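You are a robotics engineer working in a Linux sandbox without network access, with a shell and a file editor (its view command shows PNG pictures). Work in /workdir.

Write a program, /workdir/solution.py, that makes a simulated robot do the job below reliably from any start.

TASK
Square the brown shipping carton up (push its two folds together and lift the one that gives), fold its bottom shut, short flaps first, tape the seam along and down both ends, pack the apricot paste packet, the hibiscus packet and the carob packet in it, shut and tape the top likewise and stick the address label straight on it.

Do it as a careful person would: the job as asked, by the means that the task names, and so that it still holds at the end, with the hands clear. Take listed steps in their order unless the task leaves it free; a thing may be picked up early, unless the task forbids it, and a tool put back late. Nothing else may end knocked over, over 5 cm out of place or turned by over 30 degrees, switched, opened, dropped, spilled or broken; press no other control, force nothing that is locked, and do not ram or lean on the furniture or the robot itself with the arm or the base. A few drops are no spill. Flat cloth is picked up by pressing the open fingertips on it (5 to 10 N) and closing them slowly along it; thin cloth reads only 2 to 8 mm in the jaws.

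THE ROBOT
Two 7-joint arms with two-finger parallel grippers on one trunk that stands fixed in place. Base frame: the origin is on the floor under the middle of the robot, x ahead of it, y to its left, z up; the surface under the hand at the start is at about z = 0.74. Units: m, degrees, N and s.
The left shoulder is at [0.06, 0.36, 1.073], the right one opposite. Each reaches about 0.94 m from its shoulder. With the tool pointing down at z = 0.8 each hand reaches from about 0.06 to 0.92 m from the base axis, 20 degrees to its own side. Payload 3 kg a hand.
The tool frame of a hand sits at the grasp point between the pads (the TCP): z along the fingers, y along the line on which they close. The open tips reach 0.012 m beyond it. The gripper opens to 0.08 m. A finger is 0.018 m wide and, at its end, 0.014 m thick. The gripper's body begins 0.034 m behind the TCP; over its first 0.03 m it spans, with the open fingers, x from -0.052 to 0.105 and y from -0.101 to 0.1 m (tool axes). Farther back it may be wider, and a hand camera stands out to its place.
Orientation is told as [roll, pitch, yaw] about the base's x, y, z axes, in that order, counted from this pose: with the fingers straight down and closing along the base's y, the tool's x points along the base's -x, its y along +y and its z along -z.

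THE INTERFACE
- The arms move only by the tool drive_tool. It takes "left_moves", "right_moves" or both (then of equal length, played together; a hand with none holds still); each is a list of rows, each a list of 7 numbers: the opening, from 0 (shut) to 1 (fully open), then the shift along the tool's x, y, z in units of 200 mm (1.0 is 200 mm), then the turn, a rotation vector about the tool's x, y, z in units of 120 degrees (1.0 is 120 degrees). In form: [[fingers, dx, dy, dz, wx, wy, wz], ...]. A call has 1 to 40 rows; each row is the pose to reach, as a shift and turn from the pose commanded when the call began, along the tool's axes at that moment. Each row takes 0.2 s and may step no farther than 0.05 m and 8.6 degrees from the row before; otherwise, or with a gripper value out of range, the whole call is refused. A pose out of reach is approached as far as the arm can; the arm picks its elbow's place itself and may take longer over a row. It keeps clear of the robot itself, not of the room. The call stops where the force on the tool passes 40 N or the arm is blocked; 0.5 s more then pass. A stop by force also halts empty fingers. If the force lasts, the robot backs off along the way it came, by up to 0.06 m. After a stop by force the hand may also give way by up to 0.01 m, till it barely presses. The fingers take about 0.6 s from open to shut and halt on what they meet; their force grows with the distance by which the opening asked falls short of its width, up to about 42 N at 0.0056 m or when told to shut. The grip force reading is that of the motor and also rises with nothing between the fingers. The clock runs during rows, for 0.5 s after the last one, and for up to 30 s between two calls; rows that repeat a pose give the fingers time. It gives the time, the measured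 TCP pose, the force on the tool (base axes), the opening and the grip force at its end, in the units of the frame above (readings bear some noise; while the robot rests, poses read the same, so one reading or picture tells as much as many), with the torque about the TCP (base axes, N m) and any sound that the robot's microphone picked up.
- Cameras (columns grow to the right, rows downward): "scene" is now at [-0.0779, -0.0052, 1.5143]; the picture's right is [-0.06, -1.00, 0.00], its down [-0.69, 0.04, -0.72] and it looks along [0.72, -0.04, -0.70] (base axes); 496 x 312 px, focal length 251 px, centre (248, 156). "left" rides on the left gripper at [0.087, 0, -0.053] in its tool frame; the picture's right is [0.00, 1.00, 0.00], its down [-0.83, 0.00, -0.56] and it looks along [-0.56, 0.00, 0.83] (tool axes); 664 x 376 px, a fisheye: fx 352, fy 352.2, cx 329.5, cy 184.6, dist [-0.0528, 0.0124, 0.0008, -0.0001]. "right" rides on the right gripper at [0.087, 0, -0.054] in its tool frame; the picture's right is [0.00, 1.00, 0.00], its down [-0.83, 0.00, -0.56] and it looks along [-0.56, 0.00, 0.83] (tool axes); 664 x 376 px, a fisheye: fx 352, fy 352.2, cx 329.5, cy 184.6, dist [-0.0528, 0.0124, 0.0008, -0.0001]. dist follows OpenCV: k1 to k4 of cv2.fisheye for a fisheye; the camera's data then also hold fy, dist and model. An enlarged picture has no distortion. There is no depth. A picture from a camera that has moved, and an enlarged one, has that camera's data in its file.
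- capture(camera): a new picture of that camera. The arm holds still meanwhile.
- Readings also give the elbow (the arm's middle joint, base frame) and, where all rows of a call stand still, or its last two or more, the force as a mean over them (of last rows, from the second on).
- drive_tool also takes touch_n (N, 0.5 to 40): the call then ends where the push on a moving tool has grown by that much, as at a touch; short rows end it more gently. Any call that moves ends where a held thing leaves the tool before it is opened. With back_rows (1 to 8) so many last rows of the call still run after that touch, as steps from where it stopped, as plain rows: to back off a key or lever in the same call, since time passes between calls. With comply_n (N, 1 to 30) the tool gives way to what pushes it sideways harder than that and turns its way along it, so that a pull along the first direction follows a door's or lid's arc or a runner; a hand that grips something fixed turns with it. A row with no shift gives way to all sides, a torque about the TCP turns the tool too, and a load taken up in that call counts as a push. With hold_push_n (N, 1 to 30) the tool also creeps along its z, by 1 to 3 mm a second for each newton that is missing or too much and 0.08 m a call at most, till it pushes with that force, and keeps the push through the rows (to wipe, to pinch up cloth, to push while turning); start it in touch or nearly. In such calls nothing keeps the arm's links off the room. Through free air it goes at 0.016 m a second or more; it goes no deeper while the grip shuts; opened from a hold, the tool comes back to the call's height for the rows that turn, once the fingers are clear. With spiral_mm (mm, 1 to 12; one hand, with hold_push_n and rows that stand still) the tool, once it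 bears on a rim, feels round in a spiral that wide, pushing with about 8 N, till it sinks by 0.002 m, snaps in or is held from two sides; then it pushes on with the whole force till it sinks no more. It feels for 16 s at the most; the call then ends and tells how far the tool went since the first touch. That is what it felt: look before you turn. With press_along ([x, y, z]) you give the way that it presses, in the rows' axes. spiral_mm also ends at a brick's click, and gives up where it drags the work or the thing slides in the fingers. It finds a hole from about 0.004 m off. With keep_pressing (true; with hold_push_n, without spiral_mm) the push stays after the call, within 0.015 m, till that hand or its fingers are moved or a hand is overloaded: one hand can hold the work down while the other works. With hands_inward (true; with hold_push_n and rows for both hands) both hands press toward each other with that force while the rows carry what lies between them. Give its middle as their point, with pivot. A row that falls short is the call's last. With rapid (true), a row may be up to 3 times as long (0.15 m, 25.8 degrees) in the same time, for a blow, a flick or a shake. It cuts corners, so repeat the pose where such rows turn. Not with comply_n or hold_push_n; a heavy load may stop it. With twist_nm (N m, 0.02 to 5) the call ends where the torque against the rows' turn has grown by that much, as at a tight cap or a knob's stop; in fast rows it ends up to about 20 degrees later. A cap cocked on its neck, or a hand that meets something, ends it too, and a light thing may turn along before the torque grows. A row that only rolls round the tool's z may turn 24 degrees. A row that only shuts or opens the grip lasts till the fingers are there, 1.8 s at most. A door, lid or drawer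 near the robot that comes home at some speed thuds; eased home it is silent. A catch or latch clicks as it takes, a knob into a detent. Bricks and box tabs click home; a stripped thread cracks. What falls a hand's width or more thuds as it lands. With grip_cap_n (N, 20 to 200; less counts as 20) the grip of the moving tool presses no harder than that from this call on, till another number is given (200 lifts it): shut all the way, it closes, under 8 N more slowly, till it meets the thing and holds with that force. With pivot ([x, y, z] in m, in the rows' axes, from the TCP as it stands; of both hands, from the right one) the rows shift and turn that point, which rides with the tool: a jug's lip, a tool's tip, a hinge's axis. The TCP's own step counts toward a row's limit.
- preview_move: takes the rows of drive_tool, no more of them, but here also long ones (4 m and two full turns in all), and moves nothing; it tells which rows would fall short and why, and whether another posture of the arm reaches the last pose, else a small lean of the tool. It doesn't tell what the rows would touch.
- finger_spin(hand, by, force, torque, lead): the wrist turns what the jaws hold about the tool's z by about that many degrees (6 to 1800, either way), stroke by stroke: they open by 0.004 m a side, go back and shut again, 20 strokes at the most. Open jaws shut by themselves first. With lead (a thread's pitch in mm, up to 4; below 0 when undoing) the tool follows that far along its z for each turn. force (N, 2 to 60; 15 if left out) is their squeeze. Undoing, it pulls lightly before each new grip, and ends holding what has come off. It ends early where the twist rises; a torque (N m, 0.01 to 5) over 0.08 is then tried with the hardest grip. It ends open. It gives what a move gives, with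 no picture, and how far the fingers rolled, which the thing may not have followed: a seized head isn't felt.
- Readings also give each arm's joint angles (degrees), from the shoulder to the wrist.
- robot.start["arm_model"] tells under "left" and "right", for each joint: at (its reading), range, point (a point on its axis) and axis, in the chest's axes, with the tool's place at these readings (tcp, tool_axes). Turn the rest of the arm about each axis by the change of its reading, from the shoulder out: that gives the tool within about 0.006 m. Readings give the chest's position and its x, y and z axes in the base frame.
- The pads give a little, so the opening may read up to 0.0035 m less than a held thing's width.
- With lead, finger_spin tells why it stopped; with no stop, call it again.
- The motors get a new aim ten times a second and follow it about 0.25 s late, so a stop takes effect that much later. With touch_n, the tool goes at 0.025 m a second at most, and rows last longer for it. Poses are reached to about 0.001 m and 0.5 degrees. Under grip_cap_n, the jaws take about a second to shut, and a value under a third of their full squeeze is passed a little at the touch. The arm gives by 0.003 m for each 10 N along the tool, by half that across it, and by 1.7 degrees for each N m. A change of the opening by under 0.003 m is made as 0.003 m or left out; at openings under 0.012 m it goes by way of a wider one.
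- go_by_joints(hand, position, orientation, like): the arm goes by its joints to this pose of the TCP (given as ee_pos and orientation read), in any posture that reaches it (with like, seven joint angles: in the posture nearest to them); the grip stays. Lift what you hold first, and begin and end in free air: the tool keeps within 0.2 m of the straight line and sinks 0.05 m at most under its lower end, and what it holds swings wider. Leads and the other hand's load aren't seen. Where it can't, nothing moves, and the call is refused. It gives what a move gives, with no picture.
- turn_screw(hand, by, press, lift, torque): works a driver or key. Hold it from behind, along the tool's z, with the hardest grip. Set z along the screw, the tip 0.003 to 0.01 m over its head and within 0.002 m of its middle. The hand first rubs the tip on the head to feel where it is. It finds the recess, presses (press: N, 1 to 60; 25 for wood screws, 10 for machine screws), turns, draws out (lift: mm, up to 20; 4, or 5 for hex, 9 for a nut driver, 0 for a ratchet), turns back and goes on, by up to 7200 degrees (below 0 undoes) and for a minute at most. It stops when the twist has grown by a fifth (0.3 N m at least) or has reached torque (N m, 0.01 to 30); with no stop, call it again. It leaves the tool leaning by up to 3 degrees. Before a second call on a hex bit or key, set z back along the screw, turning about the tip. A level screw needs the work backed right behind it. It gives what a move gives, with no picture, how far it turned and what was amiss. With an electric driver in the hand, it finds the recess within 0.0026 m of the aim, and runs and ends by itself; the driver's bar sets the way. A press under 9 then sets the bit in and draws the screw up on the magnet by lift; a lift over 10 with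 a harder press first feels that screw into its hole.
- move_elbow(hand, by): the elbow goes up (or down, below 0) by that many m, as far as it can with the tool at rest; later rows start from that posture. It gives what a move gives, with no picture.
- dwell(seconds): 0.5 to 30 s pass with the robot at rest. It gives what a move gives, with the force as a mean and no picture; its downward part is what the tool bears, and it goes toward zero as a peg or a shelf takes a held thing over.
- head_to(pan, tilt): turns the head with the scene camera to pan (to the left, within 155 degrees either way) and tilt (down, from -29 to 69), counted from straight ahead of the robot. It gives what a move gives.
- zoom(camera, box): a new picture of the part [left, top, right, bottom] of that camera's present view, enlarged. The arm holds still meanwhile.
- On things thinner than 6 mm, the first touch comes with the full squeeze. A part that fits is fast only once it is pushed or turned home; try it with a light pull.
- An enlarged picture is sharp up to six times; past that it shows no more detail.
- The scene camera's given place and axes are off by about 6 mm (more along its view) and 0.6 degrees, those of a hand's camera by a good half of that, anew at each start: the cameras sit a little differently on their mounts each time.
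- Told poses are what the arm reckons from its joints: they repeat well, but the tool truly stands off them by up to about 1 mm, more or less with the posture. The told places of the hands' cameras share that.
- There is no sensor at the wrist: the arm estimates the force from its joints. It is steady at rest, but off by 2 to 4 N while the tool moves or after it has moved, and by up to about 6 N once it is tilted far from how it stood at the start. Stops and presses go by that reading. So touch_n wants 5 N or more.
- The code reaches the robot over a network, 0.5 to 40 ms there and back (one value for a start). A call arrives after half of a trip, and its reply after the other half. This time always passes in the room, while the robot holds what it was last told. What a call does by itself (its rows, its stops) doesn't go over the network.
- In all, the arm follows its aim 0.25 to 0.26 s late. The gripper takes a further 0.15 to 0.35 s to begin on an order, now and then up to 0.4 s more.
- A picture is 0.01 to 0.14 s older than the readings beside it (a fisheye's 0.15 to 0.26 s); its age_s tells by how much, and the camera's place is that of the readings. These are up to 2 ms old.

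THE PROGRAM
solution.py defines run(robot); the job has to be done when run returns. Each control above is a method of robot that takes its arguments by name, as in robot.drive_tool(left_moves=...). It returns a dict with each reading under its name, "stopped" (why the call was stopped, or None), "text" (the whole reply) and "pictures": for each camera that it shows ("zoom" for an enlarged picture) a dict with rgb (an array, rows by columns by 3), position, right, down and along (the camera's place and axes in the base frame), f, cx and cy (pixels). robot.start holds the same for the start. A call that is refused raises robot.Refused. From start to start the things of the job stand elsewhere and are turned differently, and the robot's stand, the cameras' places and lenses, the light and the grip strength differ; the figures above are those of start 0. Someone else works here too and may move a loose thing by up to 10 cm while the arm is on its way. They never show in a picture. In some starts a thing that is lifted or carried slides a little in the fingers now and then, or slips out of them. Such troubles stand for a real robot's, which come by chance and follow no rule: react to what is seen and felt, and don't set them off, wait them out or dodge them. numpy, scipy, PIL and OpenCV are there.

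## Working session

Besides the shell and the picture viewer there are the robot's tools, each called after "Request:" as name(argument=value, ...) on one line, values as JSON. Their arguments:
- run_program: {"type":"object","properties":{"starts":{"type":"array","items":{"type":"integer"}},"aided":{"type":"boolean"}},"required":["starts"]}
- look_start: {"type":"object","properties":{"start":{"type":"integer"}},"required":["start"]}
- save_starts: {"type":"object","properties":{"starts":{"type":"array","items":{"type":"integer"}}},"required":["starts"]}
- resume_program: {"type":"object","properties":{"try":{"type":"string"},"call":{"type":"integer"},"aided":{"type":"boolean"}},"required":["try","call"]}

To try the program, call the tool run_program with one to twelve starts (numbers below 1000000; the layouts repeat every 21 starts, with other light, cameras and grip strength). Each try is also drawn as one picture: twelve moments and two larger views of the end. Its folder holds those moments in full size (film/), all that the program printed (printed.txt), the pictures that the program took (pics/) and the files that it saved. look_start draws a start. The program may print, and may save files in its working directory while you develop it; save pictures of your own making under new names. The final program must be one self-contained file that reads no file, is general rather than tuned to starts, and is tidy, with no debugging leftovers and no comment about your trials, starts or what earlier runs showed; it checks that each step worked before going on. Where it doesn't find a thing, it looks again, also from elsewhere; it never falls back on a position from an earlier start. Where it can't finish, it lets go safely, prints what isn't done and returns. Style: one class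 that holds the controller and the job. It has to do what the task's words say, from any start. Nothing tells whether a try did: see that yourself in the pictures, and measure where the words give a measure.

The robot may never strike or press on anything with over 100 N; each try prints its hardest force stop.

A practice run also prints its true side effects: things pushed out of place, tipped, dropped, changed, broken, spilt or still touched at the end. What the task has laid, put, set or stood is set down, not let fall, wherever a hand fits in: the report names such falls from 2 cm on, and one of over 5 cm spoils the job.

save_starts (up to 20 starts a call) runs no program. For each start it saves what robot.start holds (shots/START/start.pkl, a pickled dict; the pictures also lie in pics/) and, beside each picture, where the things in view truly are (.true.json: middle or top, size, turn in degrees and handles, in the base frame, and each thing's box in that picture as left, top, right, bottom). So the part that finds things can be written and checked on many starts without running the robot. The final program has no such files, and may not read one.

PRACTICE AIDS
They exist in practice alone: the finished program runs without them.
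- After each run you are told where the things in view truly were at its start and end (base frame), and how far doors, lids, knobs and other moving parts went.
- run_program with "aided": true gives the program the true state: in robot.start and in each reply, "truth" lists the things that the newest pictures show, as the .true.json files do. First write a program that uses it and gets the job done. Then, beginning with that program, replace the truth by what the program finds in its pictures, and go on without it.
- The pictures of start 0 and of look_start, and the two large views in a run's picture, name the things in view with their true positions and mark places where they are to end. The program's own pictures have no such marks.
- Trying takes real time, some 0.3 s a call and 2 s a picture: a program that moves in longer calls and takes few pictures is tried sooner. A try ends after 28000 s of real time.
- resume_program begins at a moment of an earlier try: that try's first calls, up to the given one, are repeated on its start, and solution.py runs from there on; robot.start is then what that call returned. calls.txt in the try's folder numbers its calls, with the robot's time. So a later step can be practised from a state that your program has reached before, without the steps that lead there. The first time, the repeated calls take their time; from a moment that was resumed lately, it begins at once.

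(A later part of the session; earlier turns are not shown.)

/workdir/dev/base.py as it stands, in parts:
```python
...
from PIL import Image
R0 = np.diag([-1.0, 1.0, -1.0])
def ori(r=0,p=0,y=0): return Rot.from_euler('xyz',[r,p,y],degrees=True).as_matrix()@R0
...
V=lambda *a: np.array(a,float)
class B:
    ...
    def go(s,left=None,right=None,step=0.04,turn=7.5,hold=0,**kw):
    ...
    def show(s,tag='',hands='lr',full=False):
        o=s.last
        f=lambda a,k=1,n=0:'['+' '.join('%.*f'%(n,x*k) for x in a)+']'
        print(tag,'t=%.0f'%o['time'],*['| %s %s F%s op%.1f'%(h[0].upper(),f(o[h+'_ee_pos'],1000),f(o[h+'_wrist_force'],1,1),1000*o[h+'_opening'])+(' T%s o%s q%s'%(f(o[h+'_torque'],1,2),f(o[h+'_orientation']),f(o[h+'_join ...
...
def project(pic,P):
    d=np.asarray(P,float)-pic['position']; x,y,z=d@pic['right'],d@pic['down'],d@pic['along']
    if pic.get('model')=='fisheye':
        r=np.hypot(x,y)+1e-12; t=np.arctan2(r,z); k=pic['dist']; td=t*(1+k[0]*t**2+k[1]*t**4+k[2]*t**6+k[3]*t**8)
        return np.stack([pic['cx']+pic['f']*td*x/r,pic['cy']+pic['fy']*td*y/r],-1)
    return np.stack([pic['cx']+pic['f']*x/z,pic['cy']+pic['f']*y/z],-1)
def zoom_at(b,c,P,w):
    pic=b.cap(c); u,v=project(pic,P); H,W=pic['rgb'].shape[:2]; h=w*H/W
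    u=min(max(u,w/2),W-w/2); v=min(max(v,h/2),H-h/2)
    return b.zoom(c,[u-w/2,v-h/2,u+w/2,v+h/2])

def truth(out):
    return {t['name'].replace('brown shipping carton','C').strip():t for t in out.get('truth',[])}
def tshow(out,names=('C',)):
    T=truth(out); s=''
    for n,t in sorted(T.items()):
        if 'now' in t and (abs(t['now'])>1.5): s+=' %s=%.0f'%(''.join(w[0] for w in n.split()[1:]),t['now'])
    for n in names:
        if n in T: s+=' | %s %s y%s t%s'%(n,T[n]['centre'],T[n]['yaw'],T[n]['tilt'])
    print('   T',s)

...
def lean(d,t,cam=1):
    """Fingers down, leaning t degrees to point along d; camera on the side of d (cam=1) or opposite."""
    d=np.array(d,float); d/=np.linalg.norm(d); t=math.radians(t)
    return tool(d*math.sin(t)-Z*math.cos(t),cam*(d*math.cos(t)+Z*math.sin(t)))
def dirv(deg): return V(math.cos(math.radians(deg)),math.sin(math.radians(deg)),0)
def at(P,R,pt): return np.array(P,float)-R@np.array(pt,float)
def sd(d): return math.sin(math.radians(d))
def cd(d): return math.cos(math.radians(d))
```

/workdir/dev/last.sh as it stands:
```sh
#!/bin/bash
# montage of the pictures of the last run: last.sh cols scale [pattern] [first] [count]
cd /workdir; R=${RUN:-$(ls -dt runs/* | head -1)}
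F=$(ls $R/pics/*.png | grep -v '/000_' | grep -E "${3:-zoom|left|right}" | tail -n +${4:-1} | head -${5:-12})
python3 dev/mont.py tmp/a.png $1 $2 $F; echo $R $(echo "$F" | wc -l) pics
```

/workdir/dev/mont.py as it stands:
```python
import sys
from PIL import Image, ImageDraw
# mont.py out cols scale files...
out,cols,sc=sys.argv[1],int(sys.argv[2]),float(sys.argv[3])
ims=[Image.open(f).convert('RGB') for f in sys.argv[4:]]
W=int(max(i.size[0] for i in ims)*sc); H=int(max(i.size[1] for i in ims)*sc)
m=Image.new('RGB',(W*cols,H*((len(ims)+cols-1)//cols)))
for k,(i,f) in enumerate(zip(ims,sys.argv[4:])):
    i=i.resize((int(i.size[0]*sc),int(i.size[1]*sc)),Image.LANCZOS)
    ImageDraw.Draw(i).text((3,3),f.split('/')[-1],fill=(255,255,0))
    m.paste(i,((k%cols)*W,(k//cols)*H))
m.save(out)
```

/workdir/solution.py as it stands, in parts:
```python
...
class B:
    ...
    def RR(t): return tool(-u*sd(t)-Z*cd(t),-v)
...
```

View /workdir/tmp/a.png

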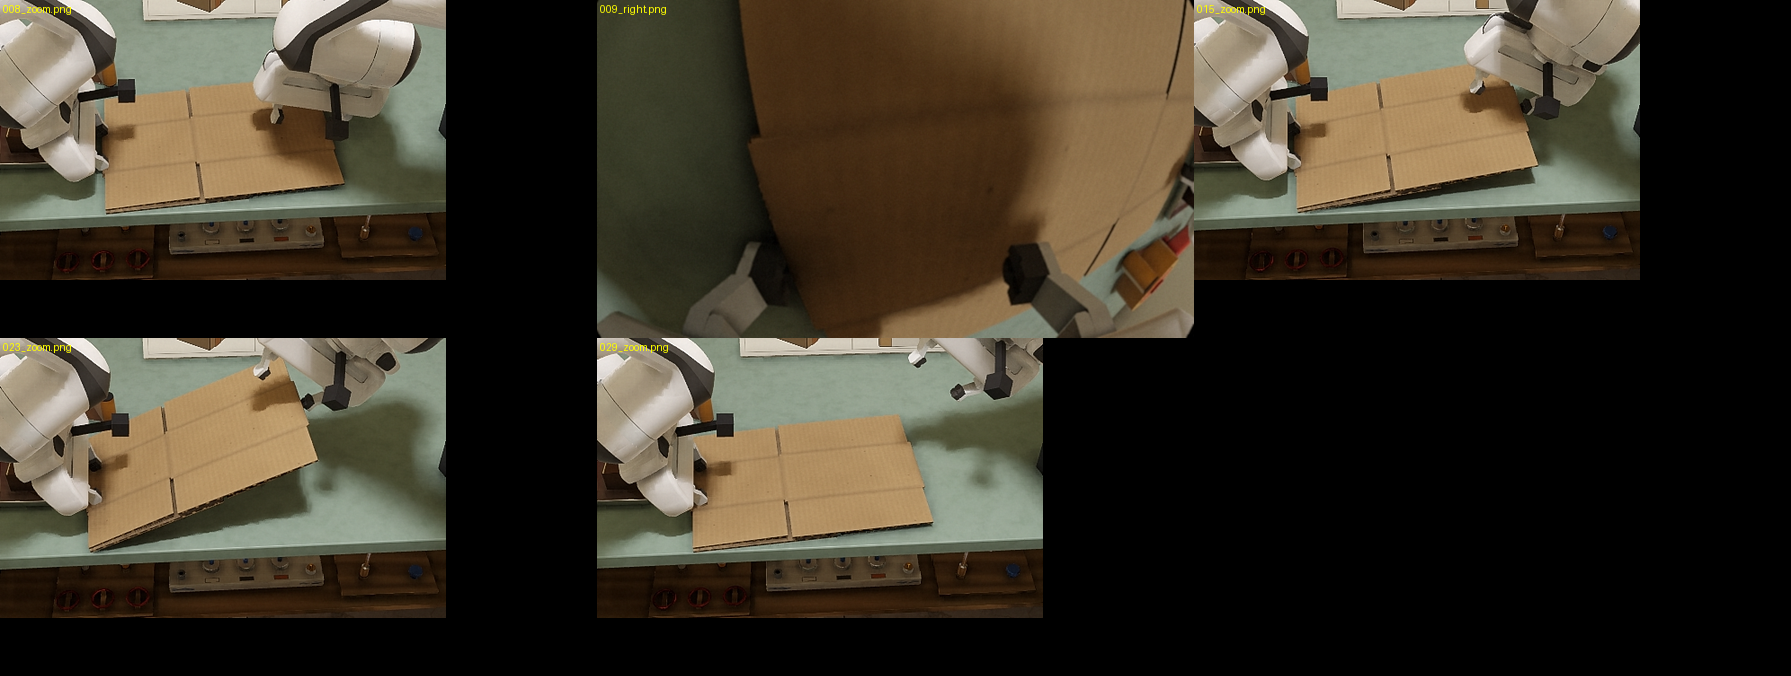

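```bash
cd /workdir; cat > dev/e3.py <<'EOF'
def frame(out):
    T=truth(out); c=V(*T['C']['centre']); c[2]=0.74; u=dirv(T['C']['yaw']); return c,u,np.cross(Z,u)
def ang(out):
    T=truth(out); return 'lw=%s tilt=%s z=%s'%(T.get('C left wall',{}).get('now'),T['C']['tilt'],T['C']['centre'][2])
def run(robot):
    b=B(robot); c,u,v=frame(robot.start)
    for tA,zA,tC,zC in [(0,0.001,0,0.001),(10,0.004,10,0.008),(10,0.004,-8,0.001),(20,0.007,20,0.009),(-8,0.001,-8,0.001),(-8,0.001,10,0.008)]:
        c,u,v=frame(b.last)
        A=c-0.105*u; C=c+0.245*u
        RL=lean(u,tA); RR=lean(-u,tC); e=(0.009,0,0.012)
        b.go(left=(at(A-0.012*u+0.05*Z,RL,e),RL,0.7),right=(at(C+0.012*u+0.05*Z,RR,e),RR,0.7))
        b.go(left=(at(A-0.008*u+zA*Z,RL,e),),right=(at(C+0.008*u+zC*Z,RR,e),),step=0.01)
        b.show('--- %s'%[tA,zA,tC,zC])
        for d in (0.001,0.003,0.005):
            b.go(left=(at(A+d*u+zA*Z,RL,e),),right=(at(C-d*u+zC*Z,RR,e),),step=0.003); b.show('push %s'%ang(b.last))
        for dz in (0.004,0.01,0.02):
            b.go(right=(at(C-d*u+(zC+dz)*Z,RR,e),),step=0.003); b.show('lift %s'%ang(b.last))
        zoom_at(b,'scene',c+0.07*u,130)
        b.go(right=(at(C-d*u+zC*Z,RR,e),),step=0.005)
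        b.go(left=(at(A-0.012*u+zA*Z,RL,e),),right=(at(C+0.012*u+zC*Z,RR,e),),step=0.005); b.show('off %s'%ang(b.last))
        if truth(b.last)['C left wall']['now']>5: break
EOF
cat dev/base.py dev/e3.py > solution.py
```

```text
(no output)
```

Request:
run_program(starts=[0], aided=true)

```text
start 0: the program ran to its end; ended at 74 s after 72 calls; force stops 0; side effects: none; picture: runs/007_start0/film.png
truly, at the start (base frame, m): brown shipping carton middle [0.688, 0.038, 0.742], turned -85.0 degrees; apricot paste packet middle [0.73, 0.441, 0.759], turned -1.0 degrees; brown shipping carton inside top [0.643, 0.034, 0.813], turned -85.0 degrees; hibiscus packet middle [0.729, 0.356, 0.764], turned -1.0 degrees; carob packet middle [0.727, 0.271, 0.762], turned -1.0 degrees; address label middle [0.637, -0.451, 0.815], turned -73.0 degrees; brown shipping carton back wall middle [0.7, -0.102, 0.751], turned to 178.0 degrees (shut 90.0, open 0.0); brown shipping carton back bottom flap middle [0.614, -0.109, 0.751], turned to 0.0 degrees (shut 90.0, open 0.0); brown shipping carton back top flap middle [0.786, -0.094, 0.751], turned to 0.0 degrees (shut 90.0, open 0.0); packet tray middle [0.729, 0.356, 0.746], turned -91.0 degrees; brown shipping carton front bottom flap middle [0.602, 0.03, 0.742], turned to 0.0 degrees (shut 90.0, open 0.0); brown shipping carton left wall middle [0.685, 0.073, 0.748], turned to 2.0 degrees (shut 90.0, open 0.0); brown shipping carton front top flap middle [0.774, 0.045, 0.742], turned to 0.0 degrees (shut 90.0, open 0.0); brown shipping carton left bottom flap middle [0.603, 0.066, 0.748], turned to 0.0 degrees (shut 90.0, open 0.0); label feeder middle [0.662, -0.443, 0.777], turned -73.0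 degrees; brown shipping carton left top flap middle [0.767, 0.08, 0.748], turned to 0.0 degrees (shut 90.0, open 0.0)
truly, at the end (base frame, m): brown shipping carton middle [0.687, 0.042, 0.742], turned -85.0 degrees; apricot paste packet middle [0.73, 0.441, 0.759], turned -1.0 degrees; brown shipping carton inside top [0.643, 0.038, 0.813], turned -85.0 degrees; hibiscus packet middle [0.729, 0.356, 0.764], turned -1.0 degrees; carob packet middle [0.727, 0.271, 0.762], turned -1.0 degrees; address label middle [0.637, -0.451, 0.815], turned -73.0 degrees; brown shipping carton left wall middle [0.684, 0.077, 0.748], turned to 2.0 degrees (shut 90.0, open 0.0); brown shipping carton left top flap middle [0.766, 0.085, 0.748], turned to 0.0 degrees (shut 90.0, open 0.0); brown shipping carton left bottom flap middle [0.602, 0.07, 0.748], turned to 0.0 degrees (shut 90.0, open 0.0); brown shipping carton right bottom flap middle [0.621, -0.139, 0.744], turned to -0.0 degrees (shut 90.0, open 0.0); brown shipping carton back wall middle [0.7, -0.097, 0.751], turned to 178.0 degrees (shut 90.0, open 0.0); brown shipping carton front top flap middle [0.773, 0.05, 0.742], turned to 0.0 degrees (shut 90.0, open 0.0); brown shipping carton front bottom flap middle [0.601, 0.035, 0.742], turned to 0.0 degrees (shut 90.0, open 0.0); brown shipping carton back top flap middle [0.786, -0.089, 0.751], turned to 0.0 degrees (shut 90.0, open 0.0); brown shipping carton back bottom flap middle [0.614, -0.105, 0.751], turned to 0.0 degrees (shut 90.0, open 0.0); packet tray middle [0.729, 0.356, 0.746], turned -91.0 degrees
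truly, parts that move: brown shipping carton back wall turns from 90 (shut) to 0 (open) degrees: 178 at the start, 177.9 to 178 on the way, 178 at the end; brown shipping carton back bottom flap turns from 90 (shut) to 0 (open) degrees: 0 at the start, 0 to 0 on the way, 0 at the end; brown shipping carton back top flap turns from 90 (shut) to 0 (open) degrees: 0 at the start, 0 to 0 on the way, 0 at the end; brown shipping carton front bottom flap turns from 90 (shut) to 0 (open) degrees: 0 at the start, 0 to 0 on the way, 0 at the end; brown shipping carton left wall turns from 90 (shut) to 0 (open) degrees: 2 at the start, 2 to 2.1 on the way, 2 at the end; brown shipping carton front top flap turns from 90 (shut) to 0 (open) degrees: 0 at the start, 0 to 0 on the way, 0 at the end; brown shipping carton left bottom flap turns from 90 (shut) to 0 (open) degrees: 0 at the start, 0 to 0 on the way, 0 at the end; brown shipping carton left top flap turns from 90 (shut) to 0 (open) degrees: 0 at the start, 0 to 0 on the way, 0 at the end
6 -1.8] op56.0 | R [710 -216 757] F[0.3 -4.1 -1.1] op56.0
push lw=2.0 tilt=0 z=0.742 t=44 | L [679 152 757] F[1.4 5.8 -0.7] op56.0 | R [711 -215 757] F[0.6 -6.3 -0.7] op56.0
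lift lw=2.0 tilt=1 z=0.743 t=45 | L [678 152 757] F[0.9 5.3 -1.1] op56.0 | R [710 -214 761] F[0.0 -5.5 -0.6] op56.0
lift lw=2.0 tilt=2 z=0.745 t=46 | L [678 152 757] F[1.6 4.0 -1.9] op56.0 | R [710 -214 767] F[-0.1 -4.2 -1.6] op56.0
lift lw=2.1 tilt=3 z=0.747 t=47 | L [678 152 757] F[0.8 4.9 -0.8] op56.0 | R [710 -214 776] F[0.1 -4.5 -2.4] op56.0
off lw=2.0 tilt=0 z=0.742 t=50 | L [677 168 755] F[1.0 0.3 -2.5] op56.0 | R [712 -230 757] F[-0.1 1.2 -1.4] op56.0
--- [-8, 0.001, -8, 0.001] t=53 | L [677 162 755] F[0.2 -0.2 0.1] op56.0 | R [710 -216 754] F[-0.5 0.4 -0.1] op56.0
push lw=2.0 tilt=0 z=0.742 t=54 | L [678 155 754] F[-1.7 4.4 0.5] op56.0 | R [709 -209 754] F[0.8 -5.4 1.0] op56.0
push lw=2.0 tilt=0 z=0.742 t=55 | L [678 155 754] F[-1.8 7.8 0.0] op56.0 | R [710 -209 754] F[0.9 -8.7 0.8] op56.0
push lw=2.0 tilt=0 z=0.742 t=56 | L [678 155 754] F[-2.1 11.8 0.4] op56.0 | R [710 -209 754] F[1.3 -12.1 1.0] op56.0
lift lw=2.0 tilt=1 z=0.743 t=57 | L [678 155 754] F[-2.3 11.4 0.2] op56.0 | R [709 -209 758] F[1.4 -11.6 -0.9] op56.0
lift lw=2.0 tilt=1 z=0.744 t=58 | L [678 155 754] F[-2.2 11.4 0.3] op56.0 | R [709 -209 763] F[1.7 -11.2 -0.7] op56.0
lift lw=2.1 tilt=3 z=0.747 t=59 | L [678 155 754] F[-2.1 10.9 0.3] op56.0 | R [709 -209 773] F[0.7 -10.9 0.2] op56.0
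off lw=2.0 tilt=0 z=0.742 t=62 | L [677 165 754] F[0.2 -0.4 -0.5] op56.0 | R [710 -220 754] F[-0.2 0.8 -0.1] op56.0
--- [-8, 0.001, 10, 0.008] t=65 | L [677 162 755] F[-1.2 0.6 0.8] op56.0 | R [711 -220 758] F[-0.3 0.6 0.1] op56.0
push lw=2.0 tilt=0 z=0.742 t=66 | L [678 154 754] F[0.4 3.0 0.0] op56.0 | R [710 -212 758] F[0.3 -3.9 -1.3] op56.0
push lw=2.0 tilt=0 z=0.742 t=67 | L [678 154 754] F[0.3 5.9 1.2] op56.0 | R [711 -212 759] F[0.9 -6.4 -0.7] op56.0
push lw=2.0 tilt=0 z=0.742 t=68 | L [680 154 754] F[-1.5 9.7 2.8] op56.0 | R [711 -212 759] F[0.9 -10.4 -0.7] op56.0
lift lw=2.0 tilt=1 z=0.743 t=68 | L [680 154 754] F[-0.7 10.0 2.2] op56.0 | R [711 -212 762] F[1.7 -11.1 -0.8] op56.0
lift lw=2.0 tilt=2 z=0.745 t=70 | L [680 154 754] F[-1.4 9.6 2.5] op56.0 | R [710 -212 768] F[0.2 -10.6 -0.7] op56.0
lift lw=2.1 tilt=3 z=0.748 t=71 | L [680 154 754] F[-0.8 9.9 2.5] op56.0 | R [710 -212 778] F[-0.3 -9.3 -0.6] op56.0
off lw=2.0 tilt=0 z=0.742 t=74 | L [678 166 754] F[-1.2 -2.1 0.2] op56.0 | R [712 -224 758] F[-0.6 0.3 -1.4] op56.0
```

```bash
cd /workdir; dev/last.sh 3 0.9;  R=$(ls -dt runs/* | head -1); cat $R/printed.txt | sed 's/ op[0-9.]*//g' | cut -c1-200
```

```text
runs/007_start0 6 pics
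--- [0, 0.001, 0, 0.001] t=5 | L [678 159 754] F[-1.1 1.0 0.5] | R [711 -223 753] F[0.0 0.7 -1.1]
push lw=2.0 tilt=0 z=0.742 t=6 | L [678 151 753] F[-0.3 3.5 0.9] | R [711 -215 753] F[0.0 -3.3 0.6]
push lw=2.0 tilt=0 z=0.742 t=7 | L [678 151 753] F[-0.6 7.9 1.3] | R [710 -215 753] F[0.4 -6.7 0.7]
push lw=2.0 tilt=0 z=0.742 t=8 | L [679 151 753] F[-0.3 9.4 1.8] | R [710 -215 753] F[0.9 -10.2 1.0]
lift lw=2.0 tilt=1 z=0.743 t=9 | L [679 151 753] F[-0.4 9.5 1.6] | R [710 -215 757] F[1.7 -9.8 -1.2]
lift lw=2.0 tilt=2 z=0.745 t=10 | L [679 151 753] F[-0.8 10.8 1.9] | R [710 -215 763] F[1.7 -9.7 -1.8]
lift lw=2.0 tilt=3 z=0.748 t=11 | L [679 151 753] F[-0.5 10.5 1.6] | R [711 -214 773] F[1.0 -8.6 -2.0]
off lw=2.0 tilt=0 z=0.742 t=14 | L [677 164 753] F[0.7 0.2 -0.6] | R [712 -227 753] F[0.3 0.1 -0.1]
--- [10, 0.004, 10, 0.008] t=16 | L [676 161 755] F[-0.4 -0.3 0.7] | R [710 -225 759] F[0.3 -0.2 -1.0]
push lw=2.0 tilt=0 z=0.742 t=18 | L [677 153 754] F[0.0 2.3 0.5] | R [709 -217 759] F[-0.3 -2.6 -1.4]
push lw=2.0 tilt=0 z=0.742 t=19 | L [677 153 754] F[-0.1 5.1 0.6] | R [710 -216 759] F[-0.5 -6.3 -1.4]
push lw=2.0 tilt=0 z=0.742 t=20 | L [677 153 754] F[-1.2 8.7 1.0] | R [710 -217 759] F[-0.5 -9.0 -0.5]
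lift lw=2.0 tilt=1 z=0.743 t=20 | L [677 153 754] F[-0.7 8.3 1.2] | R [710 -216 763] F[0.4 -7.4 -3.1]
lift lw=2.0 tilt=1 z=0.744 t=22 | L [677 153 754] F[-0.9 8.8 0.8] | R [710 -216 768] F[0.9 -8.4 -3.0]
lift lw=2.1 tilt=3 z=0.748 t=23 | L [677 153 754] F[-0.6 8.5 0.3] | R [710 -216 779] F[0.6 -8.8 -1.6]
off lw=2.0 tilt=0 z=0.742 t=26 | L [676 165 754] F[1.2 0.4 -0.3] | R [710 -229 758] F[-1.0 -0.2 -0.8]
--- [10, 0.004, -8, 0.001] t=29 | L [676 161 755] F[-0.3 1.4 0.9] | R [709 -222 754] F[0.3 0.4 -0.9]
push lw=2.0 tilt=0 z=0.742 t=30 | L [677 154 755] F[-0.2 3.6 0.0] | R [709 -214 754] F[-0.3 -3.9 -0.4]
push lw=2.0 tilt=0 z=0.742 t=31 | L [678 154 754] F[0.0 7.2 0.4] | R [709 -214 754] F[0.5 -6.9 -0.5]
push lw=2.0 tilt=0 z=0.742 t=32 | L [678 153 754] F[-0.8 9.4 0.8] | R [709 -214 754] F[0.4 -9.9 -0.4]
lift lw=2.0 tilt=1 z=0.743 t=32 | L [678 153 754] F[-0.4 9.4 0.8] | R [709 -214 757] F[0.7 -10.2 -1.7]
lift lw=2.0 tilt=2 z=0.745 t=34 | L [678 153 754] F[-0.8 9.2 0.6] | R [709 -214 764] F[0.7 -9.7 -2.4]
lift lw=2.1 tilt=3 z=0.748 t=35 | L [678 153 754] F[-0.3 8.9 0.2] | R [709 -213 774] F[-0.2 -10.4 -1.8]
off lw=2.0 tilt=0 z=0.742 t=38 | L [676 165 755] F[0.9 -0.2 -0.1] | R [710 -225 754] F[-0.6 0.9 -1.7]
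--- [20, 0.007, 20, 0.009] t=41 | L [677 163 756] F[1.7 0.0 -2.0] | R [712 -226 757] F[-0.4 0.1 0.1]
push lw=2.0 tilt=0 z=0.742 t=42 | L [678 154 756] F[1.5 1.3 -2.8] | R [711 -217 757] F[-0.5 -1.3 -0.6]
push lw=2.0 tilt=0 z=0.742 t=43 | L [678 154 756] F[1.1 3.6 -1.8] | R [710 -216 757] F[0.3 -4.1 -1.1]
push lw=2.0 tilt=0 z=0.742 t=44 | L [679 152 757] F[1.4 5.8 -0.7] | R [711 -215 757] F[0.6 -6.3 -0.7]
lift lw=2.0 tilt=1 z=0.743 t=45 | L [678 152 757] F[0.9 5.3 -1.1] | R [710 -214 761] F[0.0 -5.5 -0.6]
lift lw=2.0 tilt=2 z=0.745 t=46 | L [678 152 757] F[1.6 4.0 -1.9] | R [710 -214 767] F[-0.1 -4.2 -1.6]
lift lw=2.1 tilt=3 z=0.747 t=47 | L [678 152 757] F[0.8 4.9 -0.8] | R [710 -214 776] F[0.1 -4.5 -2.4]
off lw=2.0 tilt=0 z=0.742 t=50 | L [677 168 755] F[1.0 0.3 -2.5] | R [712 -230 757] F[-0.1 1.2 -1.4]
--- [-8, 0.001, -8, 0.001] t=53 | L [677 162 755] F[0.2 -0.2 0.1] | R [710 -216 754] F[-0.5 0.4 -0.1]
push lw=2.0 tilt=0 z=0.742 t=54 | L [678 155 754] F[-1.7 4.4 0.5] | R [709 -209 754] F[0.8 -5.4 1.0]
push lw=2.0 tilt=0 z=0.742 t=55 | L [678 155 754] F[-1.8 7.8 0.0] | R [710 -209 754] F[0.9 -8.7 0.8]
push lw=2.0 tilt=0 z=0.742 t=56 | L [678 155 754] F[-2.1 11.8 0.4] | R [710 -209 754] F[1.3 -12.1 1.0]
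lift lw=2.0 tilt=1 z=0.743 t=57 | L [678 155 754] F[-2.3 11.4 0.2] | R [709 -209 758] F[1.4 -11.6 -0.9]
lift lw=2.0 tilt=1 z=0.744 t=58 | L [678 155 754] F[-2.2 11.4 0.3] | R [709 -209 763] F[1.7 -11.2 -0.7]
lift lw=2.1 tilt=3 z=0.747 t=59 | L [678 155 754] F[-2.1 10.9 0.3] | R [709 -209 773] F[0.7 -10.9 0.2]
off lw=2.0 tilt=0 z=0.742 t=62 | L [677 165 754] F[0.2 -0.4 -0.5] | R [710 -220 754] F[-0.2 0.8 -0.1]
--- [-8, 0.001, 10, 0.008] t=65 | L [677 162 755] F[-1.2 0.6 0.8] | R [711 -220 758] F[-0.3 0.6 0.1]
push lw=2.0 tilt=0 z=0.742 t=66 | L [678 154 754] F[0.4 3.0 0.0] | R [710 -212 758] F[0.3 -3.9 -1.3]
push lw=2.0 tilt=0 z=0.742 t=67 | L [678 154 754] F[0.3 5.9 1.2] | R [711 -212 759] F[0.9 -6.4 -0.7]
push lw=2.0 tilt=0 z=0.742 t=68 | L [680 154 754] F[-1.5 9.7 2.8] | R [711 -212 759] F[0.9 -10.4 -0.7]
lift lw=2.0 tilt=1 z=0.743 t=68 | L [680 154 754] F[-0.7 10.0 2.2] | R [711 -212 762] F[1.7 -11.1 -0.8]
lift lw=2.0 tilt=2 z=0.745 t=70 | L [680 154 754] F[-1.4 9.6 2.5] | R [710 -212 768] F[0.2 -10.6 -0.7]
lift lw=2.1 tilt=3 z=0.748 t=71 | L [680 154 754] F[-0.8 9.9 2.5] | R [710 -212 778] F[-0.3 -9.3 -0.6]
off lw=2.0 tilt=0 z=0.742 t=74 | L [678 166 754] F[-1.2 -2.1 0.2] | R [712 -224 758] F[-0.6 0.3 -1.4]
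```

```bash
cd /workdir; python3 - <<'EOF'
s=open('/workdir/dev/base.py').read()
s=s.replace("R0 = np.diag","""_LOG=open('log.txt','w')
def print(*a): _LOG.write(' '.join(str(x) for x in a)+'\\n'); _LOG.flush()
R0 = np.diag""",1)
open('/workdir/dev/base.py','w').write(s)
EOF
cat > dev/e3.py <<'EOF'
def frame(out):
    T=truth(out); c=V(*T['C']['centre']); c[2]=0.74; u=dirv(T['C']['yaw']); return c,u,np.cross(Z,u)
def ang(out):
    T=truth(out); return '%s/%s/%.0f'%(T.get('C left wall',{}).get('now'),T['C']['tilt'],-out['right_wrist_force'][1])
def run(robot):
    b=B(robot); c,u,v=frame(robot.start)
    for tA,zA,tC,zC in [(0,0.001,0,0.001),(10,0.004,10,0.008),(10,0.004,-8,0.001),(20,0.007,20,0.009),(-8,0.001,-8,0.001),(-8,0.001,10,0.008)]:
        c,u,v=frame(b.last)
        A=c-0.105*u; C=c+0.245*u
        RL=lean(u,tA); RR=lean(-u,tC); e=(0.009,0,0.012)
        b.go(left=(at(A-0.012*u+0.05*Z,RL,e),RL,0.7),right=(at(C+0.012*u+0.05*Z,RR,e),RR,0.7))
        b.go(left=(at(A-0.008*u+zA*Z,RL,e),),right=(at(C+0.008*u+zC*Z,RR,e),),step=0.01)
        s='%s'%[tA,zA,tC,zC]
        for d in (0.008,0.011,0.014,0.017):
            b.go(left=(at(A+d*u+zA*Z,RL,e),),right=(at(C-d*u+zC*Z,RR,e),),step=0.003); s+=' '+ang(b.last)
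            if truth(b.last)['C left wall']['now']>3: break
        s+=' lift'
        for dz in (0.004,0.01,0.02):
            b.go(right=(at(C-d*u+(zC+dz)*Z,RR,e),),step=0.003); s+=' '+ang(b.last)
        zoom_at(b,'scene',c+0.07*u,130)
        b.go(right=(at(C-d*u+zC*Z,RR,e),),step=0.005)
        b.go(left=(at(A-0.012*u+zA*Z,RL,e),),right=(at(C+0.012*u+zC*Z,RR,e),),step=0.005); print(s,'off',ang(b.last))
        if truth(b.last)['C left wall']['now']>5: break
EOF
cat dev/base.py dev/e3.py > solution.py
```

```text
(no output)
```

Request:
run_program(starts=[0], aided=true)

```text
start 0: the program ran to its end; ended at 86 s after 78 calls; force stops 0; side effects: none; picture: runs/008_start0/film.png
truly, at the start (base frame, m): brown shipping carton middle [0.688, 0.038, 0.742], turned -85.0 degrees; apricot paste packet middle [0.73, 0.441, 0.759], turned -1.0 degrees; brown shipping carton inside top [0.643, 0.034, 0.813], turned -85.0 degrees; hibiscus packet middle [0.729, 0.356, 0.764], turned -1.0 degrees; carob packet middle [0.727, 0.271, 0.762], turned -1.0 degrees; address label middle [0.637, -0.451, 0.815], turned -73.0 degrees; brown shipping carton back wall middle [0.7, -0.102, 0.751], turned to 178.0 degrees (shut 90.0, open 0.0); brown shipping carton back bottom flap middle [0.614, -0.109, 0.751], turned to 0.0 degrees (shut 90.0, open 0.0); brown shipping carton back top flap middle [0.786, -0.094, 0.751], turned to 0.0 degrees (shut 90.0, open 0.0); packet tray middle [0.729, 0.356, 0.746], turned -91.0 degrees; brown shipping carton front bottom flap middle [0.602, 0.03, 0.742], turned to 0.0 degrees (shut 90.0, open 0.0); brown shipping carton left wall middle [0.685, 0.073, 0.748], turned to 2.0 degrees (shut 90.0, open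 0.0); brown shipping carton front top flap middle [0.774, 0.045, 0.742], turned to 0.0 degrees (shut 90.0, open 0.0); brown shipping carton left bottom flap middle [0.603, 0.066, 0.748], turned to 0.0 degrees (shut 90.0, open 0.0); label feeder middle [0.662, -0.443, 0.777], turned -73.0 degrees; brown shipping carton left top flap middle [0.767, 0.08, 0.748], turned to 0.0 degrees (shut 90.0, open 0.0)
truly, at the end (base frame, m): brown shipping carton middle [0.687, 0.056, 0.742], turned -84.0 degrees; apricot paste packet middle [0.73, 0.441, 0.759], turned -1.0 degrees; brown shipping carton inside top [0.643, 0.052, 0.813], turned -84.0 degrees; hibiscus packet middle [0.729, 0.356, 0.764], turned -1.0 degrees; carob packet middle [0.727, 0.271, 0.762], turned -1.0 degrees; address label middle [0.637, -0.451, 0.815], turned -73.0 degrees; brown shipping carton left wall middle [0.683, 0.091, 0.748], turned to 2.0 degrees (shut 90.0, open 0.0); brown shipping carton left top flap middle [0.765, 0.1, 0.748], turned to 0.0 degrees (shut 90.0, open 0.0); brown shipping carton left bottom flap middle [0.601, 0.083, 0.748], turned to 0.0 degrees (shut 90.0, open 0.0); brown shipping carton right bottom flap middle [0.624, -0.126, 0.744], turned to -0.0 degrees (shut 90.0, open 0.0); brown shipping carton back wall middle [0.702, -0.083, 0.751], turned to 178.0 degrees (shut 90.0, open 0.0); brown shipping carton front top flap middle [0.773, 0.065, 0.742], turned to 0.1 degrees (shut 90.0, open 0.0); brown shipping carton front bottom flap middle [0.601, 0.047, 0.742], turned to 0.1 degrees (shut 90.0, open 0.0); brown shipping carton back top flap middle [0.788, -0.074, 0.751], turned to 0.0 degrees (shut 90.0, open 0.0); brown shipping carton back bottom flap middle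 [0.616, -0.092, 0.751], turned to 0.0 degrees (shut 90.0, open 0.0); packet tray middle [0.729, 0.356, 0.746], turned -91.0 degrees
truly, parts that move: brown shipping carton back wall turns from 90 (shut) to 0 (open) degrees: 178 at the start, 169 to 178 on the way, 178 at the end; brown shipping carton back bottom flap turns from 90 (shut) to 0 (open) degrees: 0 at the start, 0 to 0 on the way, 0 at the end; brown shipping carton back top flap turns from 90 (shut) to 0 (open) degrees: 0 at the start, 0 to 0 on the way, 0 at the end; brown shipping carton front bottom flap turns from 90 (shut) to 0 (open) degrees: 0 at the start, 0 to 0.1 on the way, 0.1 at the end; brown shipping carton left wall turns from 90 (shut) to 0 (open) degrees: 2 at the start, 2 to 11.1 on the way, 2 at the end; brown shipping carton front top flap turns from 90 (shut) to 0 (open) degrees: 0 at the start, 0 to 0.1 on the way, 0.1 at the end; brown shipping carton left bottom flap turns from 90 (shut) to 0 (open) degrees: 0 at the start, 0 to 0 on the way, 0 at the end; brown shipping carton left top flap turns from 90 (shut) to 0 (open) degrees: 0 at the start, 0 to 0 on the way, 0 at the end
```

```bash
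cd /workdir; dev/last.sh 3 0.9;  R=$(ls -dt runs/* | head -1); ls $R; cat $R/log.txt $R/*/log.txt
```

```text
runs/008_start0 6 pics
calls.txt
film
film.png
log.txt
pics
printed.txt
solution.py
[0, 0.001, 0, 0.001] 2.0/0/15 2.0/0/20 2.0/0/24 2.0/0/30 lift 3.2/0/29 6.0/0/29 10.8/0/26 off 2.0/0/0
[10, 0.004, 10, 0.008] 2.0/0/14 2.0/0/21 2.1/0/24 2.2/0/30 lift 3.8/0/30 6.5/0/29 10.9/0/26 off 2.0/0/-0
[10, 0.004, -8, 0.001] 2.0/0/15 2.0/0/20 2.0/0/25 2.0/0/30 lift 2.0/0/29 2.1/1/30 10.0/0/27 off 2.0/0/-1
[20, 0.007, 20, 0.009] 2.1/0/10 2.1/0/12 2.1/0/16 2.0/0/18 lift 2.1/1/18 2.1/2/17 2.1/3/15 off 2.0/0/-0
[-8, 0.001, -8, 0.001] 2.0/0/15 2.0/0/20 2.0/0/25 2.0/0/30 lift 2.0/0/30 2.0/1/30 2.1/3/30 off 2.0/0/1
[-8, 0.001, 10, 0.008] 2.0/0/17 2.0/0/21 2.0/0/26 2.1/0/31 lift 3.7/0/31 6.3/0/30 11.1/0/28 off 2.0/0/-1cat: 'runs/008_start0/*/log.txt': No such file or directory
```

```bash
cd /workdir; cat > dev/e3.py <<'EOF'
def frame(out):
    T=truth(out); c=V(*T['C']['centre']); c[2]=0.74; u=dirv(T['C']['yaw']); return c,u,np.cross(Z,u)
def ang(out):
    T=truth(out); return '%s/%s/%.0f'%(T.get('C left wall',{}).get('now'),T['C']['tilt'],-out['right_wrist_force'][1])
def run(robot):
    b=B(robot); c,u,v=frame(robot.start); robot.capture(camera='scene')
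    tA,zA,tC,zC=0,0.001,8,0.006
    A=c-0.105*u; C=c+0.245*u
    RL=lean(u,tA); RR=lean(-u,tC); e=(0.009,0,0.012)
    b.go(left=(at(A-0.012*u+0.05*Z,RL,e),RL,0.7),right=(at(C+0.012*u+0.05*Z,RR,e),RR,0.7))
    b.go(left=(at(A-0.008*u+zA*Z,RL,e),),right=(at(C+0.008*u+zC*Z,RR,e),),step=0.01)
    d=0.017
    b.go(left=(at(A+d*u+zA*Z,RL,e),),right=(at(C-d*u+zC*Z,RR,e),),step=0.003); print(ang(b.last))
    def pose(th,d,lift=0):
        tl=min(30,max(0,th-10)); RL=lean(u,tl); RR=lean(-u,min(40,8+max(0,th-10)*0.8))
        return dict(left=(at(A+d*u+(zA+0.018*sd(tl))*Z,RL,e),RL),right=(at(c+0.105*u+0.14*(cd(th)*u+sd(th)*Z)+0.001*Z-d*u,RR,e),RR))
    for th,d in ((4,.017),(7,.016),(11,.012),(15,.008),(20,.005),(30,.003),(40,.002),(48,.002),(40,.002),(30,0.002),(20,0.002),(30,.002),(40,.002),(50,0.002)):
        b.go(**pose(th,d),step=0.006); b.show('th%d %s'%(th,ang(b.last))); tshow(b.last)
    zoom_at(b,'scene',c+0.07*u+0.05*Z,160)
    b.go(left=(b.cmd['left'][0]-0.03*u+0.02*Z,)); b.go(left=(b.cmd['left'][0]-0.05*u+0.1*Z,)); tshow(b.last)
    for th in (60,70,80,90,100,110,100,90,80,70):
        b.go(right=pose(th,0.002)['right'],step=0.006); b.show('th%d %s'%(th,ang(b.last)),'r'); tshow(b.last)
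        if th==110: zoom_at(b,'scene',c+0.07*u+0.05*Z,160)
EOF
cat dev/base.py dev/e3.py > solution.py
```

```text
(no output)
```

Request:
run_program(starts=[0], aided=true)

```text
start 0: the program ran to its end; ended at 41 s after 34 calls; force stops 0; side effects: none; picture: runs/009_start0/film.png
truly, at the start (base frame, m): brown shipping carton middle [0.688, 0.038, 0.742], turned -85.0 degrees; apricot paste packet middle [0.73, 0.441, 0.759], turned -1.0 degrees; brown shipping carton inside top [0.643, 0.034, 0.813], turned -85.0 degrees; hibiscus packet middle [0.729, 0.356, 0.764], turned -1.0 degrees; carob packet middle [0.727, 0.271, 0.762], turned -1.0 degrees; address label middle [0.637, -0.451, 0.815], turned -73.0 degrees; brown shipping carton back wall middle [0.7, -0.102, 0.751], turned to 178.0 degrees (shut 90.0, open 0.0); brown shipping carton back bottom flap middle [0.614, -0.109, 0.751], turned to 0.0 degrees (shut 90.0, open 0.0); brown shipping carton back top flap middle [0.786, -0.094, 0.751], turned to 0.0 degrees (shut 90.0, open 0.0); packet tray middle [0.729, 0.356, 0.746], turned -91.0 degrees; brown shipping carton front bottom flap middle [0.602, 0.03, 0.742], turned to 0.0 degrees (shut 90.0, open 0.0); brown shipping carton left wall middle [0.685, 0.073, 0.748], turned to 2.0 degrees (shut 90.0, open 0.0); brown shipping carton front top flap middle [0.774, 0.045, 0.742], turned to 0.0 degrees (shut 90.0, open 0.0); brown shipping carton left bottom flap middle [0.603, 0.066, 0.748], turned to 0.0 degrees (shut 90.0, open 0.0); label feeder middle [0.662, -0.443, 0.777], turned -73.0 degrees; brown shipping carton left top flap middle [0.767, 0.08, 0.748], turned to 0.0 degrees (shut 90.0, open 0.0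)
truly, at the end (base frame, m): brown shipping carton middle [0.685, 0.074, 0.742], turned -85.0 degrees; apricot paste packet middle [0.73, 0.441, 0.759], turned -1.0 degrees; brown shipping carton inside top [0.641, 0.07, 0.813], turned -85.0 degrees; hibiscus packet middle [0.729, 0.356, 0.764], turned -1.0 degrees; carob packet middle [0.727, 0.271, 0.762], turned -1.0 degrees; address label middle [0.637, -0.451, 0.815], turned -73.0 degrees; brown shipping carton back wall middle [0.696, -0.06, 0.784], turned to 164.2 degrees (shut 90.0, open 0.0); brown shipping carton back top flap middle [0.782, -0.053, 0.784], turned to 0.0 degrees (shut 90.0, open 0.0); brown shipping carton back bottom flap middle [0.61, -0.067, 0.784], turned to 0.0 degrees (shut 90.0, open 0.0); brown shipping carton right bottom flap middle [0.617, -0.105, 0.761], turned to -0.0 degrees (shut 90.0, open 0.0); brown shipping carton left wall middle [0.682, 0.112, 0.765], turned to 15.8 degrees (shut 90.0, open 0.0); brown shipping carton left bottom flap middle [0.6, 0.105, 0.765], turned to 0.1 degrees (shut 90.0, open 0.0); brown shipping carton left top flap middle [0.764, 0.119, 0.765], turned to 0.0 degrees (shut 90.0, open 0.0); packet tray middle [0.729, 0.356, 0.746], turned -91.0 degrees; brown shipping carton front bottom flap middle [0.599, 0.067, 0.742], turned to 1.0 degrees (shut 90.0, open 0.0); brown shipping carton front top flap middle [0.771, 0.081, 0.742], turned to 0.1 degrees (shut 90.0, open 0.0)
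truly, parts that move: brown shipping carton back wall turns from 90 (shut) to 0 (open) degrees: 178 at the start, 128.4 to 178 on the way, 164.2 at the end; brown shipping carton back bottom flap turns from 90 (shut) to 0 (open) degrees: 0 at the start, 0 to 0 on the way, 0 at the end; brown shipping carton back top flap turns from 90 (shut) to 0 (open) degrees: 0 at the start, 0 to 0 on the way, 0 at the end; brown shipping carton front bottom flap turns from 90 (shut) to 0 (open) degrees: 0 at the start, 0 to 1 on the way, 1 at the end; brown shipping carton left wall turns from 90 (shut) to 0 (open) degrees: 2 at the start, 2 to 51.6 on the way, 15.8 at the end; brown shipping carton front top flap turns from 90 (shut) to 0 (open) degrees: 0 at the start, 0 to 0.2 on the way, 0.1 at the end; brown shipping carton left bottom flap turns from 90 (shut) to 0 (open) degrees: 0 at the start, 0 to 0.1 on the way, 0.1 at the end; brown shipping carton left top flap turns from 90 (shut) to 0 (open) degrees: 0 at the start, 0 to 0 on the way, 0 at the end
```

```bash
cd /workdir; dev/last.sh 2 1.2;  R=$(ls -dt runs/* | head -1); cat $R/log.txt | sed 's/ op[0-9.]*//g' | paste - - 
```

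```text
runs/009_start0 2 pics
2.0/0/31	th4 2.0/1/31 t=8 | L [681 151 753] F[-5.0 30.0 5.9] | R [712 -216 761] F[1.2 -30.8 -0.6]
   T  bw=178 lw=2 | C [0.69, 0.038, 0.743] y-85.0 t1	th7 2.0/2/28 t=9 | L [681 151 753] F[-4.9 29.9 5.7] | R [711 -216 770] F[3.2 -28.2 -0.5]
   T  bw=178 lw=2 | C [0.69, 0.038, 0.746] y-85.0 t2	th11 2.0/4/22 t=10 | L [680 152 753] F[-1.2 22.5 3.7] | R [712 -215 778] F[2.3 -21.9 -0.7]
   T  bw=178 lw=2 | C [0.69, 0.038, 0.748] y-85.0 t4	th15 2.0/5/17 t=11 | L [679 153 752] F[-2.5 17.7 -0.9] | R [711 -214 788] F[0.9 -16.8 -0.7]
   T  bw=178 lw=2 | C [0.688, 0.04, 0.751] y-85.0 t5	th20 2.0/7/12 t=12 | L [678 155 753] F[-1.1 12.7 -0.3] | R [711 -212 799] F[0.3 -12.2 -1.2]
   T  bw=178 lw=2 | C [0.688, 0.041, 0.756] y-85.0 t7	th30 2.0/10/15 t=13 | L [679 160 754] F[-1.7 15.0 -2.6] | R [711 -207 820] F[1.0 -15.1 1.0]
   T  bw=178 lw=2 | C [0.689, 0.046, 0.765] y-85.0 t10	th40 2.0/13/23 t=14 | L [679 166 754] F[-1.0 22.3 -3.6] | R [711 -199 840] F[2.0 -22.6 3.6]
   T  bw=178 lw=2 | C [0.689, 0.051, 0.773] y-85.0 t13	th48 50.3/2/6 t=16 | L [678 156 756] F[-0.5 5.5 -1.4] | R [707 -176 850] F[0.1 -5.5 0.9]
   T  bw=130 lw=50 | C [0.688, 0.038, 0.746] y-85.0 t2	th40 42.1/2/5 t=17 | L [678 156 756] F[-0.1 6.1 -1.4] | R [709 -188 838] F[0.6 -5.3 1.0]
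   T  bw=138 lw=42 | C [0.689, 0.038, 0.746] y-85.0 t2	th30 31.1/1/3 t=18 | L [678 155 755] F[1.6 4.8 -0.5] | R [709 -201 820] F[0.5 -3.0 -0.2]
   T  bw=149 lw=31 | C [0.688, 0.038, 0.744] y-85.0 t1	th20 20.0/0/4 t=20 | L [678 154 754] F[1.0 6.4 -1.1] | R [710 -210 799] F[1.7 -4.5 0.3]
   T  bw=160 lw=20 | C [0.688, 0.038, 0.742] y-85.0 t0	th30 30.9/1/5 t=21 | L [678 155 755] F[0.9 5.2 -0.8] | R [709 -201 820] F[0.0 -4.9 -0.7]
   T  bw=149 lw=31 | C [0.688, 0.038, 0.744] y-85.0 t1	th40 41.7/2/6 t=22 | L [678 156 756] F[1.5 4.8 -1.4] | R [708 -188 838] F[0.0 -5.9 1.0]
   T  bw=138 lw=42 | C [0.688, 0.038, 0.746] y-85.0 t2	th50 51.6/2/6 t=24 | L [678 156 756] F[1.3 5.7 -1.4] | R [707 -172 853] F[-0.3 -6.1 2.5]
   T  bw=128 lw=52 | C [0.688, 0.038, 0.746] y-85.0 t2	   T  bw=164 lw=16 rw=16 | C [0.685, 0.074, 0.742] y-85.0 t0
th60 15.8/0/1 t=27 | R [704 -149 865] F[-0.3 -1.2 -0.4]	   T  bw=164 lw=16 rw=16 | C [0.685, 0.074, 0.742] y-85.0 t0
th70 15.8/0/1 t=29 | R [702 -127 876] F[-0.3 -0.9 -1.1]	   T  bw=164 lw=16 rw=16 | C [0.685, 0.074, 0.742] y-85.0 t0
th80 15.8/0/2 t=30 | R [700 -104 882] F[-0.1 -1.6 -1.0]	   T  bw=164 lw=16 rw=16 | C [0.685, 0.074, 0.742] y-85.0 t0
th90 15.8/0/2 t=32 | R [698 -80 884] F[-0.6 -1.8 -0.6]	   T  bw=164 lw=16 rw=16 | C [0.685, 0.074, 0.742] y-85.0 t0
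th100 15.8/0/2 t=34 | R [696 -55 882] F[0.0 -1.7 -1.0]	   T  bw=164 lw=16 rw=16 | C [0.685, 0.074, 0.742] y-85.0 t0
th110 15.8/0/3 t=35 | R [694 -32 876] F[-1.2 -2.9 -0.6]	   T  bw=164 lw=16 rw=16 | C [0.685, 0.074, 0.742] y-85.0 t0
th100 15.8/0/-1 t=37 | R [696 -55 882] F[-0.5 0.6 -0.9]	   T  bw=164 lw=16 | C [0.685, 0.074, 0.742] y-85.0 t0
th90 15.8/0/-0 t=38 | R [698 -79 885] F[-0.4 0.1 -1.6]	   T  bw=164 lw=16 | C [0.685, 0.074, 0.742] y-85.0 t0
th80 15.8/0/-0 t=40 | R [700 -103 882] F[-0.4 0.2 -1.2]	   T  bw=164 lw=16 | C [0.685, 0.074, 0.742] y-85.0 t0
th70 15.8/0/0 t=41 | R [702 -128 876] F[-0.4 -0.5 -0.2]	   T  bw=164 lw=16 | C [0.685, 0.074, 0.742] y-85.0 t0
```

View /workdir/tmp/a.png

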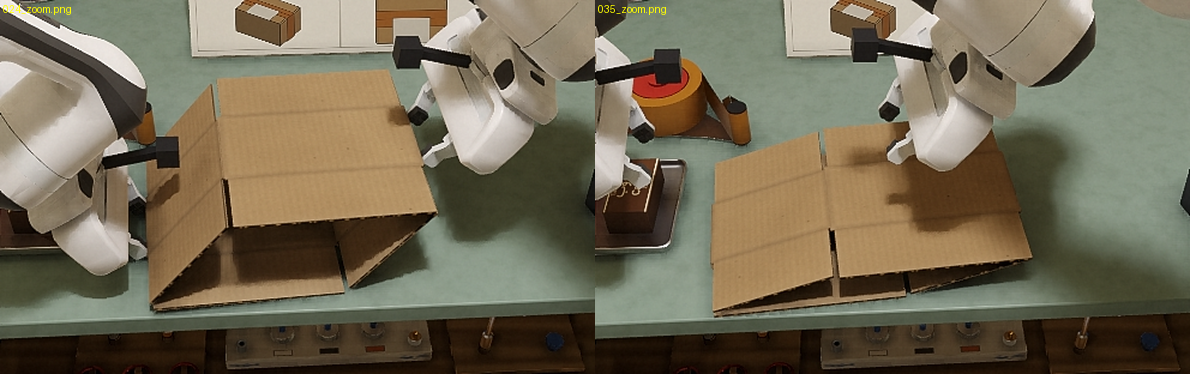

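```bash
cd /workdir; cat > dev/vis.py <<'EOF'
import json,glob,os,sys
src=open('/workdir/dev/base.py').read().replace("_LOG=open('log.txt','w')","").replace("def print(*a)","def _p(*a)")
exec(src)
def load(path):
    path=path.replace('.png',''); d=json.load(open(path+'.json')); d={k:(np.array(v) if isinstance(v,list) else v) for k,v in d.items()}
    d['rgb']=np.array(Image.open(path+'.png').convert('RGB')); return d
def plane(pic,o,a,b_,ra,rb,res,grid=0.01):
    """picture of the plane o + s*a (right) + t*b (up)"""
    s=np.arange(ra[0],ra[1],res); t=np.arange(rb[1],rb[0],-res)
    P=o+s[None,:,None]*a+t[:,None,None]*b_
    uv=project(pic,P).astype(np.float32)
    im=cv2.remap(pic['rgb'],uv[...,0],uv[...,1],cv2.INTER_CUBIC)
    if grid:
        for k in range(int(np.ceil(ra[0]/grid)),int(ra[1]/grid)+1):
            for j in range(int(np.ceil(rb[0]/grid)),int(rb[1]/grid)+1):
                x,y=int(round((k*grid-ra[0])/res)),int(round((rb[1]-j*grid)/res))
                big=k%5==0 and j%5==0
                cv2.circle(im,(x,y),2 if big else 1,(0,255,255) if big else (255,255,255),-1)
                if big: cv2.putText(im,'%d,%d'%(k*grid*1000,j*grid*1000),(x+3,y-3),0,0.35,(0,255,255),1)
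    return im
EOF
cat > dev/t3.py <<'EOF'
exec(open('/workdir/dev/vis.py').read())
g=V(0.897,0.298,0); a=dirv(-91); b=np.cross(Z,a)
p=load('runs/002_start0/pics/014_left'); q=load('runs/004_start0/pics/003_zoom')
ims=[plane(p,g+Z*z,a,b,(-0.17,0.18),(-0.08,0.09),0.0005) for z in (0.797,0.742)]
ims2=[plane(q,g+Z*z,a,b,(-0.17,0.18),(-0.08,0.09),0.0005) for z in (0.797,0.742)]
Image.fromarray(np.vstack([np.hstack(ims),np.hstack(ims2)])).save('tmp/a.png')
EOF
python3 dev/t3.py
```

```text
(no output)
```

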